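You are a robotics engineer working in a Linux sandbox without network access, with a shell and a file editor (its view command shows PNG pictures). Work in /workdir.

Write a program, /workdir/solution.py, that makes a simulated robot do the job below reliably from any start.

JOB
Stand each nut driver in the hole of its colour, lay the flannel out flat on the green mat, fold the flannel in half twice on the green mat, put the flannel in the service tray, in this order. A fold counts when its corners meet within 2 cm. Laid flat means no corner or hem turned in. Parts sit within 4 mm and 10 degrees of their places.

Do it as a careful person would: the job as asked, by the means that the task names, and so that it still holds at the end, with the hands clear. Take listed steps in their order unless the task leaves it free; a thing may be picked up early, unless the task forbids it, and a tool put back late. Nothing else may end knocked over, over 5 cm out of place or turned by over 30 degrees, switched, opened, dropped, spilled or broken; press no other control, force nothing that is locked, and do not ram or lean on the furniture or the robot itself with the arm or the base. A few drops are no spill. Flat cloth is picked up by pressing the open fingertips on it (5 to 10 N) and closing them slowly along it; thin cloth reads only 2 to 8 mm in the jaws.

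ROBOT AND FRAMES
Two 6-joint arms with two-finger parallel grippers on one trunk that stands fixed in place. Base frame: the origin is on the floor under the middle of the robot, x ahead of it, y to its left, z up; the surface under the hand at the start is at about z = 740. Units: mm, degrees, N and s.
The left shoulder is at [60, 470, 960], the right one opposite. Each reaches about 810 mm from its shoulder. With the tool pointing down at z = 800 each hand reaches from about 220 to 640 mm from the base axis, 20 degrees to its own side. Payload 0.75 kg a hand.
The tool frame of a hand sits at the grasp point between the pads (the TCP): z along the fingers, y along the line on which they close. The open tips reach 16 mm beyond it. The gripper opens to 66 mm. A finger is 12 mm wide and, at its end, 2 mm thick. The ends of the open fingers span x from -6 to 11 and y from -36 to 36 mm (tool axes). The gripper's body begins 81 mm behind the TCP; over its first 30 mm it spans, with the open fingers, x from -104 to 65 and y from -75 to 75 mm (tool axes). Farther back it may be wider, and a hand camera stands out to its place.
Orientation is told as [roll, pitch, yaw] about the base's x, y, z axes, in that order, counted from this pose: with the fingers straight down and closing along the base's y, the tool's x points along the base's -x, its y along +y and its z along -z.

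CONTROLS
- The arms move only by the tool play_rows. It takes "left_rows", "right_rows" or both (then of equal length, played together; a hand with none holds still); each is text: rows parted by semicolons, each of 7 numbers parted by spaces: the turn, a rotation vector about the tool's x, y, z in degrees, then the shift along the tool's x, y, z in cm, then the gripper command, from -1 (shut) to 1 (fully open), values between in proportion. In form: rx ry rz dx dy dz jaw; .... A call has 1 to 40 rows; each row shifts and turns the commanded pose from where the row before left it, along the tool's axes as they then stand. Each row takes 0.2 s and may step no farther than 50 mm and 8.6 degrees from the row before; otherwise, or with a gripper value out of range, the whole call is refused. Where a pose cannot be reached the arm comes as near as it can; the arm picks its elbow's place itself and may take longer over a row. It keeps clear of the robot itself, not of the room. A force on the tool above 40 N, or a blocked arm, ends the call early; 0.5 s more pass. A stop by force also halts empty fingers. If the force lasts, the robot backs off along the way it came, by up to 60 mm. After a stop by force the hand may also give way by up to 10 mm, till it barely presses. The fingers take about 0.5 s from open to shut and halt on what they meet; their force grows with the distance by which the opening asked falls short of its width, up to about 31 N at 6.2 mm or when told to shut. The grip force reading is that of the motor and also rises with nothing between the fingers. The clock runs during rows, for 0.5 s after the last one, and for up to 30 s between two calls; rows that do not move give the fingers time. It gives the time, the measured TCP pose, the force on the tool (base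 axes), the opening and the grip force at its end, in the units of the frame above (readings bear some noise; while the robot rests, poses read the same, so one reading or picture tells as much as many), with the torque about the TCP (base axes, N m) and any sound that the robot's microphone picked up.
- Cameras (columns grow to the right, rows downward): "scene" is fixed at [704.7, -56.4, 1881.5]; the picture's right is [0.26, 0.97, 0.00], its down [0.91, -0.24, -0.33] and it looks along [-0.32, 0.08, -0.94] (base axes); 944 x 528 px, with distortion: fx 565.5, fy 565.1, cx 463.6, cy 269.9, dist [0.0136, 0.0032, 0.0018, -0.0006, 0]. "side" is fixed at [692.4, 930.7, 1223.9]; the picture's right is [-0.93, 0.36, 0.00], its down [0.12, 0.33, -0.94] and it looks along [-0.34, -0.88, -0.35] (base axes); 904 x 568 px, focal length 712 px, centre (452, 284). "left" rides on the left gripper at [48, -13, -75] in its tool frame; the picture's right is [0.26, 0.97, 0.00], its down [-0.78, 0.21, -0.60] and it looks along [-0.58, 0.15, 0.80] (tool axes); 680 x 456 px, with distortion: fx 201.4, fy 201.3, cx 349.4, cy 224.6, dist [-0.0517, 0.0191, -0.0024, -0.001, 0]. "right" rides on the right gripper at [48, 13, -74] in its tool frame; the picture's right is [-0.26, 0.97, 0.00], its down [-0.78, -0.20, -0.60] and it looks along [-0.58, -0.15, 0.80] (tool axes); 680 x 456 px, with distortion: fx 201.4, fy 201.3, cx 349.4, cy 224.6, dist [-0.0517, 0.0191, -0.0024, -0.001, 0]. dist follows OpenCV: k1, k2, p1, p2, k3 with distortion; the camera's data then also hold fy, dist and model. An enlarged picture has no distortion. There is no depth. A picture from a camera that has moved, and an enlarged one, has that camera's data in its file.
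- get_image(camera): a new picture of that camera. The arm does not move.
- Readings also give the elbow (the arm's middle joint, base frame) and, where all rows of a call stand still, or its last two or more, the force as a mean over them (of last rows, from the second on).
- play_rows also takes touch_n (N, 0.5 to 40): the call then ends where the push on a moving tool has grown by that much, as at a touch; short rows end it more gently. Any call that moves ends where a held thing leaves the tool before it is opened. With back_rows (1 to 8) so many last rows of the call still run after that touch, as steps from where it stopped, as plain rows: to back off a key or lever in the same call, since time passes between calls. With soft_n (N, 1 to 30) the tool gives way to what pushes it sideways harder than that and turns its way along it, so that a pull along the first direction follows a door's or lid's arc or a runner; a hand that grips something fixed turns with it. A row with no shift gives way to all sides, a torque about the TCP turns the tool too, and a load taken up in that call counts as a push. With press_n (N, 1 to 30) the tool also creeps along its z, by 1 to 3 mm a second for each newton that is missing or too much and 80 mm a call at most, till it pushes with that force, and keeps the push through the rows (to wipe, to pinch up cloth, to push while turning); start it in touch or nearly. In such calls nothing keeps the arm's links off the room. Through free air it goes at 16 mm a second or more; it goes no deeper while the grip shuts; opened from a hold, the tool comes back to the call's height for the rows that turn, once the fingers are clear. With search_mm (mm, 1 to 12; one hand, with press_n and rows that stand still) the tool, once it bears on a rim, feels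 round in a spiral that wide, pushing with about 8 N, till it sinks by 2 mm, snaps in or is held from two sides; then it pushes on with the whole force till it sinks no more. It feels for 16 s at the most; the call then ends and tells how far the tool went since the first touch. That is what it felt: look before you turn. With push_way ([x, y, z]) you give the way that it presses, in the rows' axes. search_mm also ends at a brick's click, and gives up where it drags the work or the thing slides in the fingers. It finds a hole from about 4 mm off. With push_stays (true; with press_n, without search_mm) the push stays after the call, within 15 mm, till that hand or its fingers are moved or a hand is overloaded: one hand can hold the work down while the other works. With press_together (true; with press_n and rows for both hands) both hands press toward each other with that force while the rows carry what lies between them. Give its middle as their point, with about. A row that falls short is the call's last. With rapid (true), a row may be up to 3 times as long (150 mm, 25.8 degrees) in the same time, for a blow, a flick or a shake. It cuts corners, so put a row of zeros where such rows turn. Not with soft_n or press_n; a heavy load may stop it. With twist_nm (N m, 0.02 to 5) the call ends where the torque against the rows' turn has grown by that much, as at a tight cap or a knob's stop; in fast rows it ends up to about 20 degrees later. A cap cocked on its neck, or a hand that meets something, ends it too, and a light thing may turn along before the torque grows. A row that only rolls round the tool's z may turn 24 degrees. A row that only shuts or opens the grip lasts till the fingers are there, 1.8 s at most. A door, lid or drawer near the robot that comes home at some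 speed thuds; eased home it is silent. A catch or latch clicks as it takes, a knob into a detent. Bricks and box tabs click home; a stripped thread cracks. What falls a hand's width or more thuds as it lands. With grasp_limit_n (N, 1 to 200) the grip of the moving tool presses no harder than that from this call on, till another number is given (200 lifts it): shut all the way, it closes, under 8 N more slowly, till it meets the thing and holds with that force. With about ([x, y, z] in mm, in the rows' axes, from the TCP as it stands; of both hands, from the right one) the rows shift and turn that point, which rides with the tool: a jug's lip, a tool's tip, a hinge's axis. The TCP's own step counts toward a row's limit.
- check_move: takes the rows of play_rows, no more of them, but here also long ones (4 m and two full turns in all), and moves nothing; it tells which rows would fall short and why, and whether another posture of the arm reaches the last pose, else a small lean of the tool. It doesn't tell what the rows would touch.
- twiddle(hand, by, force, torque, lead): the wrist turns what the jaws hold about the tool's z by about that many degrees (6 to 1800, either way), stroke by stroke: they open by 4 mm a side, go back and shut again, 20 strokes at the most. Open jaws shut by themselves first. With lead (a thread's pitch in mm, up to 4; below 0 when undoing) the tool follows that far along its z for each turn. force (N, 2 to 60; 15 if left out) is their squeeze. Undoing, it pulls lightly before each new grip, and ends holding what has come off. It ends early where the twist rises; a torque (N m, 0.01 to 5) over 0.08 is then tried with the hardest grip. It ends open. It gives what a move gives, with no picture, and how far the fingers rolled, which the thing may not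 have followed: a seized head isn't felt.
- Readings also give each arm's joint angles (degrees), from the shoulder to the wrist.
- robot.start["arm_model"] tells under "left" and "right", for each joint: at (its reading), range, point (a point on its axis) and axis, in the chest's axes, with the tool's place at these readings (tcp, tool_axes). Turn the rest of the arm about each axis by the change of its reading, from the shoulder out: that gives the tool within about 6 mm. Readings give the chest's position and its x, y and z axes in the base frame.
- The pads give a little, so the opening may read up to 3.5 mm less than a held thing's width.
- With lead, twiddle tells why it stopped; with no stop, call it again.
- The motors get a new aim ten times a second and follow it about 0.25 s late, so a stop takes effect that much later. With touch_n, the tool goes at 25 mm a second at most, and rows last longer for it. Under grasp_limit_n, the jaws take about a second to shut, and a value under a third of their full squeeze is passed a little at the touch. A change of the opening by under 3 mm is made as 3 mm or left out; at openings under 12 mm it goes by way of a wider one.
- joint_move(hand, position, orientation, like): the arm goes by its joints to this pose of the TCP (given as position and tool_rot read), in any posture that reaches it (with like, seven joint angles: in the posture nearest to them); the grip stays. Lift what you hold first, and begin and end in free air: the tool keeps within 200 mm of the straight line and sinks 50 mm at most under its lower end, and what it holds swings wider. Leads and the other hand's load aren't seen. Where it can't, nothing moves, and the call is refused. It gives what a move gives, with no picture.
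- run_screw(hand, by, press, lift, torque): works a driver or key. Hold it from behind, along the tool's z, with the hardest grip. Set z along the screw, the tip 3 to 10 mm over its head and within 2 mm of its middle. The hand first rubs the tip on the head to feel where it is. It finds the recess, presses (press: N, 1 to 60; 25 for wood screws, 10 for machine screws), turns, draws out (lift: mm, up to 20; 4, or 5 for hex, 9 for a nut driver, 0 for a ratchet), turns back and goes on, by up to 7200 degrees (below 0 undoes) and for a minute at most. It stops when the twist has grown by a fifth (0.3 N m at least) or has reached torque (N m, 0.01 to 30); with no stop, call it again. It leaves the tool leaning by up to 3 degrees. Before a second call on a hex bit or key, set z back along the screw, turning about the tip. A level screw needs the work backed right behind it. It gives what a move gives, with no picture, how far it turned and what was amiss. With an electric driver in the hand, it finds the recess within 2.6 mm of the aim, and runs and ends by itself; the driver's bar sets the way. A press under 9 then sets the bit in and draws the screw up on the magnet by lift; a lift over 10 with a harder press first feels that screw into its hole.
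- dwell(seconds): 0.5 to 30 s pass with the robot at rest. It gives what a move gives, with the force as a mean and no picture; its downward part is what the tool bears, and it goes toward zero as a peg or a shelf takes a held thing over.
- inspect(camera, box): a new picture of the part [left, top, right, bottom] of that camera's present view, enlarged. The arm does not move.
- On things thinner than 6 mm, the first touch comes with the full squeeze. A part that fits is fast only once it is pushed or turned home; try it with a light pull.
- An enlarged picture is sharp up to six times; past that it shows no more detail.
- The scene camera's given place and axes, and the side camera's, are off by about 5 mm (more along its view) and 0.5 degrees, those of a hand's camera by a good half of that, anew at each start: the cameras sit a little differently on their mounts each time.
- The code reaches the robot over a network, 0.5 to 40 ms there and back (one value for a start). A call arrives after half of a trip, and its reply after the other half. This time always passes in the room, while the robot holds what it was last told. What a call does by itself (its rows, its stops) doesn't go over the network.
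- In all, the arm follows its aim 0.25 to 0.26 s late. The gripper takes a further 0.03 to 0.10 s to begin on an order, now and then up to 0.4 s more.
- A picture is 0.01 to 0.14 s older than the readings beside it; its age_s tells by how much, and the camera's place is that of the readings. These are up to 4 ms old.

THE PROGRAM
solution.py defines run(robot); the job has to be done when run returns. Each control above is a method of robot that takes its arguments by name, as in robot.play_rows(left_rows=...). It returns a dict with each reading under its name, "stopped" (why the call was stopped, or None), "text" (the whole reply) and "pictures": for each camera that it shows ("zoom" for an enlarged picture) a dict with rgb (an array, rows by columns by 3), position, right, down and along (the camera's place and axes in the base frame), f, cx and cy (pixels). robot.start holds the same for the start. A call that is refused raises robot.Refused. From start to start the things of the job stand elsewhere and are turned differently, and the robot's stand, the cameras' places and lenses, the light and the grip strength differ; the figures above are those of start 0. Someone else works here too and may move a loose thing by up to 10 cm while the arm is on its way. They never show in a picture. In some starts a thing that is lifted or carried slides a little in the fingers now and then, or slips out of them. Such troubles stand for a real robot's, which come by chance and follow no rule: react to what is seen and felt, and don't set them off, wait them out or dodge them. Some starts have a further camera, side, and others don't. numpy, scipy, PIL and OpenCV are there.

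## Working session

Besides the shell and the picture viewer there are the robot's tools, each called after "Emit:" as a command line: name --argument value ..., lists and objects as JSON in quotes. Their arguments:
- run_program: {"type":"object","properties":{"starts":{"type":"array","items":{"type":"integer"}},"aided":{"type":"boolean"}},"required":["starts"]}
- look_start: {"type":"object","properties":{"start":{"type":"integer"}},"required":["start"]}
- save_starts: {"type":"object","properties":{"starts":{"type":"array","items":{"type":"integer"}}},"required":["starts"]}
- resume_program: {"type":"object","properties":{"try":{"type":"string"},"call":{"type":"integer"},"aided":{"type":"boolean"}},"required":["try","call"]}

Start 0 reads:
t: 0.0
left_position: [293.9, 198.3, 1108.4]
left_tool_rot: [0.9, 0.9, -0.1]
left_ft_force: [0.9, -0.3, 0.2]
left_moment: [0.03, 0.03, 0.04]
left_width: 66.0
left_grasp_force: 0.1
left_joint angles: [49.2, 1.5, 0.0, 79.1, 0.1, 100.7, 49.1]
left_elbow: [103.9, 418.9, 1258.0]
right_position: [282.1, -57.4, 1106.5]
right_tool_rot: [-1.1, 0.8, 0.4]
right_ft_force: [0.6, 0.2, 1.1]
right_moment: [-0.02, 0.0, 0.0]
right_width: 66.0
right_grasp_force: 0.1
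right_joint angles: [61.6, 28.1, 0.0, 40.4, 0.2, 112.8, 61.2]
right_elbow: [152.0, -299.1, 1196.1]
chest position: [-0.1, 0.0, 960.0]
chest axes: [[1.0, 0.0004, 0.0], [-0.0004, 1.0, 0.0], [0.0, 0.0, 1.0]]
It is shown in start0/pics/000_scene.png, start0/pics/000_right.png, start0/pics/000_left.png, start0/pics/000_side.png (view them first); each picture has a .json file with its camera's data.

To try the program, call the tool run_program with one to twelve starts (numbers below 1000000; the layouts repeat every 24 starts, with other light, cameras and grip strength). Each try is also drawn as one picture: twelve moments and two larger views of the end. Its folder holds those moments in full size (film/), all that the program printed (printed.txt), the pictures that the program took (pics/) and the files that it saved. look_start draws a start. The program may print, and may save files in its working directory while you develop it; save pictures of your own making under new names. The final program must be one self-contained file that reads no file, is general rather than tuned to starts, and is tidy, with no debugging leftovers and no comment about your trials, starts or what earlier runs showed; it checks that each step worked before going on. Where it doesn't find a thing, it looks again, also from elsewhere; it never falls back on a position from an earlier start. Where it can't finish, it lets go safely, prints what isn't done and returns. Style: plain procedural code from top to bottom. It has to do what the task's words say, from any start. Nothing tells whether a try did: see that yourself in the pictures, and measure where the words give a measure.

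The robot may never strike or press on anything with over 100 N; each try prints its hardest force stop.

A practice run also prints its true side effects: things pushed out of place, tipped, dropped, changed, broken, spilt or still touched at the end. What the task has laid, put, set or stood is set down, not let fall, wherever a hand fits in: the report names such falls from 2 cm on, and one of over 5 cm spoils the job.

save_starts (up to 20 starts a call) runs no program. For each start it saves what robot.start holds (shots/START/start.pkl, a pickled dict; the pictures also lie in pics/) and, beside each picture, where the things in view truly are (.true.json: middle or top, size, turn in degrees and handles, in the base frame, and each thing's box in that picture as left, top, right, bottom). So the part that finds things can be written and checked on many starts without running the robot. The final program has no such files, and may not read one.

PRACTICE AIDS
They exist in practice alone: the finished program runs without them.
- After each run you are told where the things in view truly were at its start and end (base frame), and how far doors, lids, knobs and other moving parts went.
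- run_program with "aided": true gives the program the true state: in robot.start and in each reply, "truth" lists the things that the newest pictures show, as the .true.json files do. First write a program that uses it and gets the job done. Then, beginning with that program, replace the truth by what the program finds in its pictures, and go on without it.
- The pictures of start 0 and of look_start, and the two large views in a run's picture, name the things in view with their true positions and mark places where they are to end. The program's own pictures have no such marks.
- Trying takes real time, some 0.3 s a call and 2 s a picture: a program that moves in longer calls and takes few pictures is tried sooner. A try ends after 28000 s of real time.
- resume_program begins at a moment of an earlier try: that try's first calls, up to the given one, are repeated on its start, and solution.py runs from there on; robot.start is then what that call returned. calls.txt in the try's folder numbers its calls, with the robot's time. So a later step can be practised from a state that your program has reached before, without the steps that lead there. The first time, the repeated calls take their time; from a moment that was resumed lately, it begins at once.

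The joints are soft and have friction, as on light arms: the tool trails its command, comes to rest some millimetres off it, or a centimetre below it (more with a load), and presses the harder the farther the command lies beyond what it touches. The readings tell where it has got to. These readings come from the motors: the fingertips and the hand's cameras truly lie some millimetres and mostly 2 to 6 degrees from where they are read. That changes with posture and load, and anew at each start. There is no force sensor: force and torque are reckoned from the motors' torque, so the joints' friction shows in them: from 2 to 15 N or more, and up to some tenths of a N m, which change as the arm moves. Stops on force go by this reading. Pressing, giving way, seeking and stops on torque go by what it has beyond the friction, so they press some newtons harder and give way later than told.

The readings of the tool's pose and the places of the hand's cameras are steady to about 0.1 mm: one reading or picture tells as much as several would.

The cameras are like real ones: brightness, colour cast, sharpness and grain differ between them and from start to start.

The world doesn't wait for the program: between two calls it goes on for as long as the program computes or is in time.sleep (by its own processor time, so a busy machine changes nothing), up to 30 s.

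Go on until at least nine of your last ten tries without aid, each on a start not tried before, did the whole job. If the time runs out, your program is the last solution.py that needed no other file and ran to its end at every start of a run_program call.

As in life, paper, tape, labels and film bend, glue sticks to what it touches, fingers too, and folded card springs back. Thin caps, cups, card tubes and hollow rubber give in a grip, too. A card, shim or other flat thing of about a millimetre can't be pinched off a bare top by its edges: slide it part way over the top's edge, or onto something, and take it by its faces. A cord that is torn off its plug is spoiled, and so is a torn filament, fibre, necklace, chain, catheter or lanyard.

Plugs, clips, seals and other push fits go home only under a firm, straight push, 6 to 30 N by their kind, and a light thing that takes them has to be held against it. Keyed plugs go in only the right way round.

```bash
cd /workdir; ls -laR . | head -60; nproc; free -g; python3 -c "import cv2, scipy, numpy; print(cv2.__version__, scipy.__version__, numpy.__version__)"; python3 --version
```

```text
.:
total 16
drwxr-xr-x  4 agent agent 4096 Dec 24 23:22 .
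drwxr-xr-x 22 root  root  4096 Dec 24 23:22 ..
drwxr-xr-x  2 agent agent 4096 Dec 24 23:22 pics
drwxr-xr-x  3 agent agent 4096 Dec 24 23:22 start0

./pics:
total 8
drwxr-xr-x 2 agent agent 4096 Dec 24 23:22 .
drwxr-xr-x 4 agent agent 4096 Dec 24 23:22 ..

./start0:
total 12
drwxr-xr-x 3 agent agent 4096 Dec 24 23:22 .
drwxr-xr-x 4 agent agent 4096 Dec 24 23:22 ..
drwxr-xr-x 2 agent agent 4096 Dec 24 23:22 pics

./start0/pics:
total 2144
drwxr-xr-x 2 agent agent   4096 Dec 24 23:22 .
drwxr-xr-x 3 agent agent   4096 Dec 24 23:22 ..
-rw-r--r-- 1 agent agent    274 Jan  1  1970 000_left.json
-rw-r--r-- 1 agent agent 421951 Jan  1  1970 000_left.png
-rw-r--r-- 1 agent agent    274 Jan  1  1970 000_right.json
-rw-r--r-- 1 agent agent 473470 Jan  1  1970 000_right.png
-rw-r--r-- 1 agent agent    273 Jan  1  1970 000_scene.json
-rw-r--r-- 1 agent agent 578520 Jan  1  1970 000_scene.png
-rw-r--r-- 1 agent agent    196 Jan  1  1970 000_side.json
-rw-r--r-- 1 agent agent 684199 Jan  1  1970 000_side.png
2
               total        used        free      shared  buff/cache   available
Mem:               3           0           3           0           0           3
Swap:              0           0           0
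4.12.0 1.16.1 2.3.5
Python 3.13.15
```

View /workdir/start0/pics/000_scene.png

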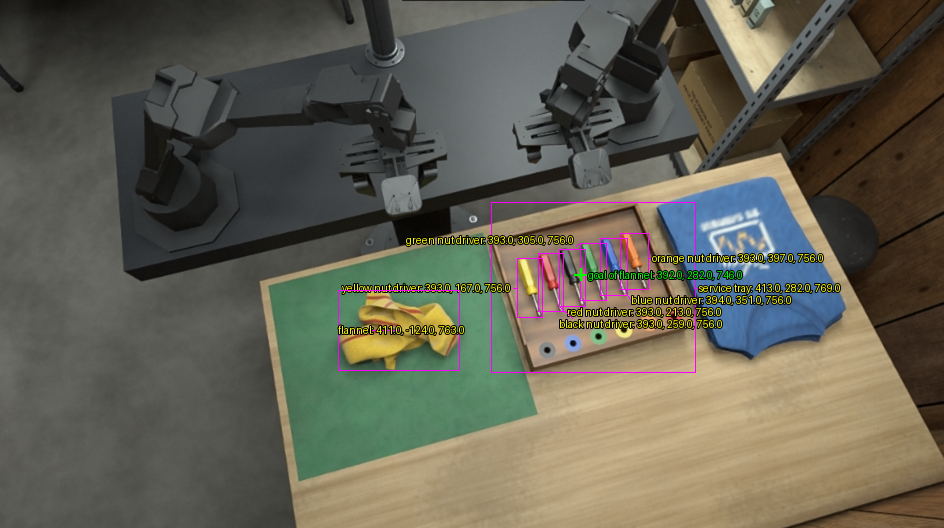

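View /workdir/start0/pics/000_right.png

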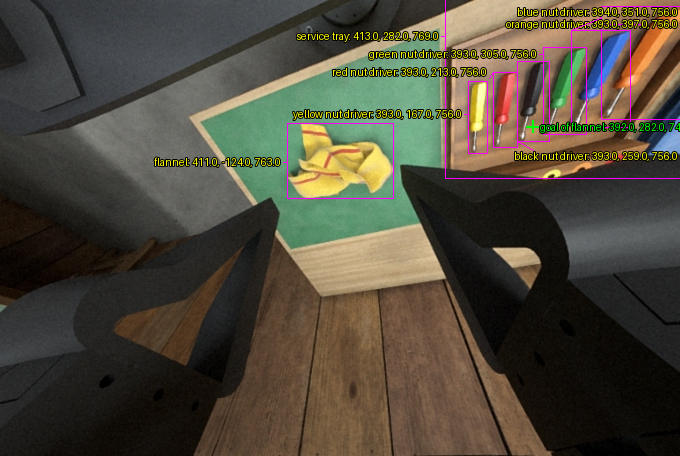

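View /workdir/start0/pics/000_left.png

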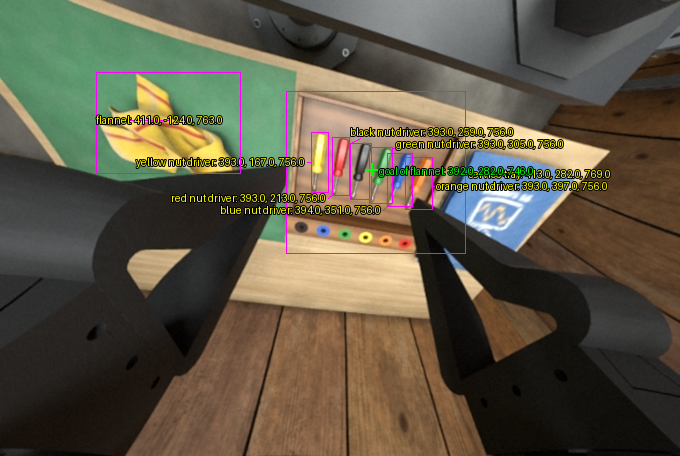

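View /workdir/start0/pics/000_side.png

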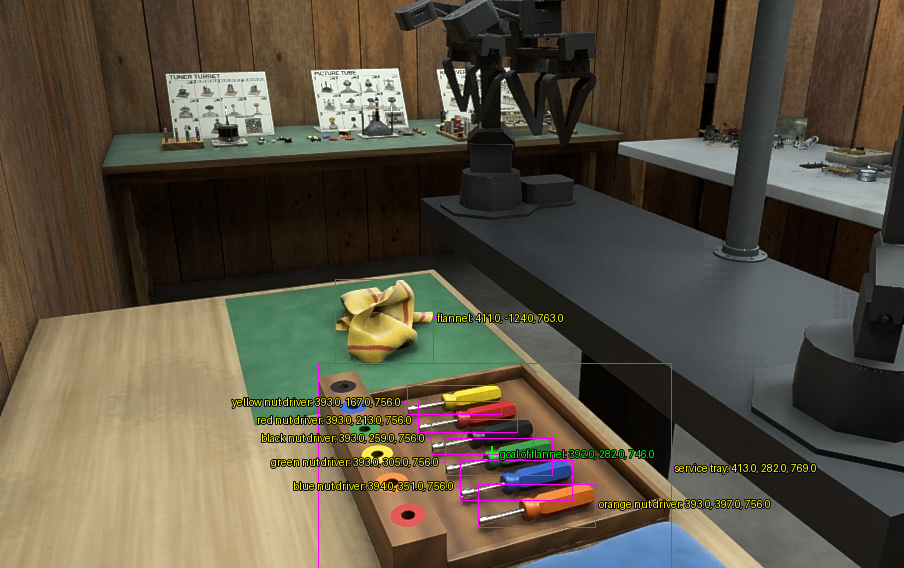

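Emit:
save_starts --starts '[0,1,2,3,4,5,6,7,8,9,10,11]'

```text
shots/0: start.pkl, pics/000_scene.true.json, pics/000_right.true.json, pics/000_left.true.json, pics/000_side.true.json
shots/1: start.pkl, pics/000_scene.true.json, pics/000_right.true.json, pics/000_left.true.json, pics/000_side.true.json
shots/2: start.pkl, pics/000_scene.true.json, pics/000_right.true.json, pics/000_left.true.json, pics/000_side.true.json
shots/3: start.pkl, pics/000_scene.true.json, pics/000_right.true.json, pics/000_left.true.json, pics/000_side.true.json
shots/4: start.pkl, pics/000_scene.true.json, pics/000_right.true.json, pics/000_left.true.json, pics/000_side.true.json
shots/5: start.pkl, pics/000_scene.true.json, pics/000_right.true.json, pics/000_left.true.json, pics/000_side.true.json
shots/6: start.pkl, pics/000_scene.true.json, pics/000_right.true.json, pics/000_left.true.json, pics/000_side.true.json
shots/7: start.pkl, pics/000_scene.true.json, pics/000_right.true.json, pics/000_left.true.json, pics/000_side.true.json
shots/8: start.pkl, pics/000_scene.true.json, pics/000_right.true.json, pics/000_left.true.json, pics/000_side.true.json
shots/9: start.pkl, pics/000_scene.true.json, pics/000_right.true.json, pics/000_left.true.json, pics/000_side.true.json
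shots/10: start.pkl, pics/000_scene.true.json, pics/000_right.true.json, pics/000_left.true.json, pics/000_side.true.json
shots/11: start.pkl, pics/000_scene.true.json, pics/000_right.true.json, pics/000_left.true.json, pics/000_side.true.json
```

```bash
cd /workdir; cat start0/pics/*.json; ls -R shots | head -40
```

```text
{"position": [246.5, 184.7, 1184.0], "right": [-0.2556, 0.9667, 0.0172], "down": [0.784, 0.1967, 0.5887], "along": [0.5657, 0.1639, -0.8081], "f": 201.4, "cx": 349.4, "cy": 224.6, "fy": 201.3, "dist": [-0.0517, 0.0191, -0.0024, -0.001, 0], "model": "radial", "age_s": 0.033}{"position": [236.3, -43.6, 1182.0], "right": [0.247, 0.9688, -0.023], "down": [0.7844, -0.1858, 0.5918], "along": [0.569, -0.1643, -0.8058], "f": 201.4, "cx": 349.4, "cy": 224.6, "fy": 201.3, "dist": [-0.0517, 0.0191, -0.0024, -0.001, 0], "model": "radial", "age_s": 0.041}{"position": [704.7, -56.4, 1881.5], "right": [0.2571, 0.9664, 0.0], "down": [0.9121, -0.2426, -0.3304], "along": [-0.3193, 0.0849, -0.9438], "f": 565.5, "cx": 463.6, "cy": 269.9, "fy": 565.1, "dist": [0.0136, 0.0032, 0.0018, -0.0006, 0], "model": "radial", "age_s": 0.035}{"position": [692.4, 930.7, 1223.9], "right": [-0.9338, 0.3577, 0.0], "down": [0.1247, 0.3254, -0.9373], "along": [-0.3353, -0.8753, -0.3484], "f": 711.7, "cx": 452.0, "cy": 284.0, "age_s": 0.045}shots:
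0
1
10
11
2
3
4
5
6
7
8
9

shots/0:
pics
start.pkl

shots/0/pics:
000_left.json
000_left.png
000_left.true.json
000_right.json
000_right.png
000_right.true.json
000_scene.json
000_scene.png
000_scene.true.json
000_side.json
000_side.png
000_side.true.json

shots/1:
pics
start.pkl

shots/1/pics:
000_left.json
000_left.png
000_left.true.json
```

Emit:
save_starts --starts '[12,13,14,15,16,17,18,19,20,21,22,23]'

```text
shots/12: start.pkl, pics/000_scene.true.json, pics/000_right.true.json, pics/000_left.true.json, pics/000_side.true.json
shots/13: start.pkl, pics/000_scene.true.json, pics/000_right.true.json, pics/000_left.true.json, pics/000_side.true.json
shots/14: start.pkl, pics/000_scene.true.json, pics/000_right.true.json, pics/000_left.true.json, pics/000_side.true.json
shots/15: start.pkl, pics/000_scene.true.json, pics/000_right.true.json, pics/000_left.true.json, pics/000_side.true.json
shots/16: start.pkl, pics/000_scene.true.json, pics/000_right.true.json, pics/000_left.true.json, pics/000_side.true.json
shots/17: start.pkl, pics/000_scene.true.json, pics/000_right.true.json, pics/000_left.true.json, pics/000_side.true.json
shots/18: start.pkl, pics/000_scene.true.json, pics/000_right.true.json, pics/000_left.true.json, pics/000_side.true.json
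shots/19: start.pkl, pics/000_scene.true.json, pics/000_right.true.json, pics/000_left.true.json, pics/000_side.true.json
shots/20: start.pkl, pics/000_scene.true.json, pics/000_right.true.json, pics/000_left.true.json, pics/000_side.true.json
shots/21: start.pkl, pics/000_scene.true.json, pics/000_right.true.json, pics/000_left.true.json, pics/000_side.true.json
shots/22: start.pkl, pics/000_scene.true.json, pics/000_right.true.json, pics/000_left.true.json, pics/000_side.true.json
shots/23: start.pkl, pics/000_scene.true.json, pics/000_right.true.json, pics/000_left.true.json, pics/000_side.true.json
```

```bash
cd /workdir; cat shots/0/pics/000_scene.true.json; echo; python3 -c "
import pickle,pprint
d=pickle.load(open('shots/0/start.pkl','rb'))
for k,v in d.items():
    if k=='pictures':
        for c,p in v.items():
            print(c,{a:(b if a!='rgb' else b.shape) for a,b in p.items()})
    else: print(k); pprint.pprint(v,width=200)
"
```

```text
{"time_s": 0.0, "things": [{"name": "service tray", "centre": [413.0, 282.0, 769.0], "size": [330.0, 292.0, 58.0], "yaw": -90.0, "tilt": 0, "foot_top_z": [740.0, 798.0], "box": [491, 202, 695, 372]}, {"name": "red nut driver", "centre": [393.0, 213.0, 756.0], "size": [24.0, 20.0, 126.0], "yaw": -90.0, "tilt": 90, "foot_top_z": [746.0, 766.0], "box": [538, 253, 563, 311]}, {"name": "orange nut driver", "centre": [393.0, 397.0, 756.0], "size": [24.0, 20.0, 126.0], "yaw": -90.0, "tilt": 90, "foot_top_z": [746.0, 766.0], "box": [620, 233, 648, 289]}, {"name": "yellow nut driver", "centre": [393.0, 167.0, 756.0], "size": [24.0, 20.0, 126.0], "yaw": -90.0, "tilt": 90, "foot_top_z": [746.0, 766.0], "box": [517, 258, 542, 317]}, {"name": "green nut driver", "centre": [393.0, 305.0, 756.0], "size": [24.0, 20.0, 126.0], "yaw": -90.0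, "tilt": 90, "foot_top_z": [746.0, 766.0], "box": [580, 243, 606, 300]}, {"name": "blue nut driver", "centre": [394.0, 351.0, 756.0], "size": [24.0, 20.0, 126.0], "yaw": -90.0, "tilt": 90, "foot_top_z": [746.0, 766.0], "box": [600, 238, 627, 295]}, {"name": "black nut driver", "centre": [393.0, 259.0, 756.0], "size": [24.0, 20.0, 126.0], "yaw": -90.0, "tilt": 90, "foot_top_z": [746.0, 766.0], "box": [559, 249, 585, 306]}, {"name": "flannel", "centre": [411.0, -124.0, 763.0], "corners": [[305.0, -163.0, 741.0], [440.0, -229.0, 765.0], [485.0, -35.0, 753.0], [447.0, -2.0, 744.0]], "top_z": 822.0, "own_corners": [[483.0, -144.0, 743.0], [396.0, -236.0, 744.0], [305.0, -163.0, 741.0], [476.0, -35.0, 741.0]], "lies_open": 0.19, "box": [338, 290, 459, 370]}, {"name": "green mat", "top": [440.0, -128.0, 740.0], "size": [470.0, 400.0], "yaw": -90.0}, {"name": "service tray", "top": [392.0, 282.0, 746.0], "size": [314.0, 234.0], "yaw": -90.0}]}
stopped
None
text
('t: 0.0\n'
 'left_position: [293.9, 198.3, 1108.4]\n'
 'left_tool_rot: [0.9, 0.9, -0.1]\n'
 'left_ft_force: [0.9, -0.3, 0.2]\n'
 'left_moment: [0.03, 0.03, 0.04]\n'
 'left_width: 66.0\n'
 'left_grasp_force: 0.1\n'
 'left_joint angles: [49.2, 1.5, 0.0, 79.1, 0.1, 100.7, 49.1]\n'
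 'left_elbow: [103.9, 418.9, 1258.0]\n'
 'right_position: [282.1, -57.4, 1106.5]\n'
 'right_tool_rot: [-1.1, 0.8, 0.4]\n'
 'right_ft_force: [0.6, 0.2, 1.1]\n'
 'right_moment: [-0.02, 0.0, 0.0]\n'
 'right_width: 66.0\n'
 'right_grasp_force: 0.1\n'
 'right_joint angles: [61.6, 28.1, 0.0, 40.4, 0.2, 112.8, 61.2]\n'
 'right_elbow: [152.0, -299.1, 1196.1]\n'
 'chest position: [-0.1, 0.0, 960.0]\n'
 'chest axes: [[1.0, 0.0004, 0.0], [-0.0004, 1.0, 0.0], [0.0, 0.0, 1.0]]')
t
0.0
left_position
[293.9, 198.3, 1108.4]
left_tool_rot
[0.9, 0.9, -0.1]
left_ft_force
[0.9, -0.3, 0.2]
left_moment
[0.03, 0.03, 0.04]
left_width
66.0
left_grasp_force
0.1
left_joint angles
[49.2, 1.5, 0.0, 79.1, 0.1, 100.7, 49.1]
left_elbow
[103.9, 418.9, 1258.0]
right_position
[282.1, -57.4, 1106.5]
right_tool_rot
[-1.1, 0.8, 0.4]
right_ft_force
[0.6, 0.2, 1.1]
right_moment
[-0.02, 0.0, 0.0]
right_width
66.0
right_grasp_force
0.1
right_joint angles
[61.6, 28.1, 0.0, 40.4, 0.2, 112.8, 61.2]
right_elbow
[152.0, -299.1, 1196.1]
chest position
[-0.1, 0.0, 960.0]
chest axes
[[1.0, 0.0004, 0.0], [-0.0004, 1.0, 0.0], [0.0, 0.0, 1.0]]
scene {'position': array([ 704.7,  -56.4, 1881.5]), 'right': array([0.2571, 0.9664, 0.    ]), 'down': array([ 0.9121, -0.2426, -0.3304]), 'along': array([-0.3193,  0.0849, -0.9438]), 'f': 565.5, 'cx': 463.6, 'cy': 269.9, 'fy': 565.1, 'dist': array([ 0.0136,  0.0032,  0.0018, -0.0006,  0.    ]), 'model': 'radial', 'age_s': 0.035, 'rgb': (528, 944, 3)}
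right {'position': array([ 236.3,  -43.6, 1182. ]), 'right': array([ 0.247 ,  0.9688, -0.023 ]), 'down': array([ 0.7844, -0.1858,  0.5918]), 'along': array([ 0.569 , -0.1643, -0.8058]), 'f': 201.4, 'cx': 349.4, 'cy': 224.6, 'fy': 201.3, 'dist': array([-0.0517,  0.0191, -0.0024, -0.001 ,  0.    ]), 'model': 'radial', 'age_s': 0.041, 'rgb': (456, 680, 3)}
left {'position': array([ 246.5,  184.7, 1184. ]), 'right': array([-0.2556,  0.9667,  0.0172]), 'down': array([0.784 , 0.1967, 0.5887]), 'along': array([ 0.5657,  0.1639, -0.8081]), 'f': 201.4, 'cx': 349.4, 'cy': 224.6, 'fy': 201.3, 'dist': array([-0.0517,  0.0191, -0.0024, -0.001 ,  0.    ]), 'model': 'radial', 'age_s': 0.033, 'rgb': (456, 680, 3)}
side {'position': array([ 692.4,  930.7, 1223.9]), 'right': array([-0.9338,  0.3577,  0.    ]), 'down': array([ 0.1247,  0.3254, -0.9373]), 'along': array([-0.3353, -0.8753, -0.3484]), 'f': 711.7, 'cx': 452.0, 'cy': 284.0, 'age_s': 0.045, 'rgb': (568, 904, 3)}
arm_model
{'left': {'at': [49.24, 1.46, 0.0, 79.05, 0.14, 100.74, 49.12],
          'axis': [[0.0, 0.0, -1.0], [0.7575, 0.6529, 0.0], [0.0, 0.0, 0.0], [0.7575, 0.6529, 0.0], [-0.6439, 0.7471, -0.1649], [0.7577, 0.6526, -0.0024], [0.0161, -0.015, 0.9998]],
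          'point': [[60.0, 470.0, -48.0], [60.0, 470.0, 0.0], [60.0, 470.0, 0.0], [103.8, 419.1, 298.4], [232.6, 269.7, 331.4], [297.0, 195.0, 347.9], [295.3, 196.6, 243.1]],
          'range': [[-175.0, 175.0], [-104.0, 70.0], [0.0, 0.0], [2.0, 178.0], [-175.0, 175.0], [-105.0, 126.0], [-175.0, 175.0]],
          'slides': [False, False, False, False, False, False, False],
          'tcp': [293.9, 198.0, 148.2],
          'tool_axes': [[-0.9999, 0.0016, 0.0153], [0.0018, 0.9999, 0.0149], [-0.0153, 0.015, -0.9998]]},
 'right': {'at': [61.61, 28.15, 0.0, 40.4, 0.17, 112.84, 61.19],
           'axis': [[0.0, 0.0, 1.0], [-0.8797, 0.4755, 0.0], [0.0, 0.0, 0.0], [-0.8797, 0.4755, 0.0], [0.4426, 0.8188, 0.3657], [-0.8802, 0.4746, 0.0027], [-0.0139, -0.0201, -0.9997]],
           'point': [[60.0, -470.0, -48.1], [60.0, -470.0, 0.0], [60.0, -470.0, 0.0], [152.3, -299.3, 236.4], [240.8, -135.6, 309.6], [285.0, -53.7, 346.1], [283.6, -55.8, 241.4]],
           'range': [[-175.0, 175.0], [-104.0, 70.0], [0.0, 0.0], [2.0, 178.0], [-175.0, 175.0], [-105.0, 126.0], [-175.0, 175.0]],
           'slides': [False, False, False, False, False, False, False],
           'tcp': [282.3, -57.7, 146.5],
           'tool_axes': [[-0.9999, -0.0074, 0.0133], [-0.0077, 0.9998, -0.02], [-0.0131, -0.0201, -0.9997]]}}
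```

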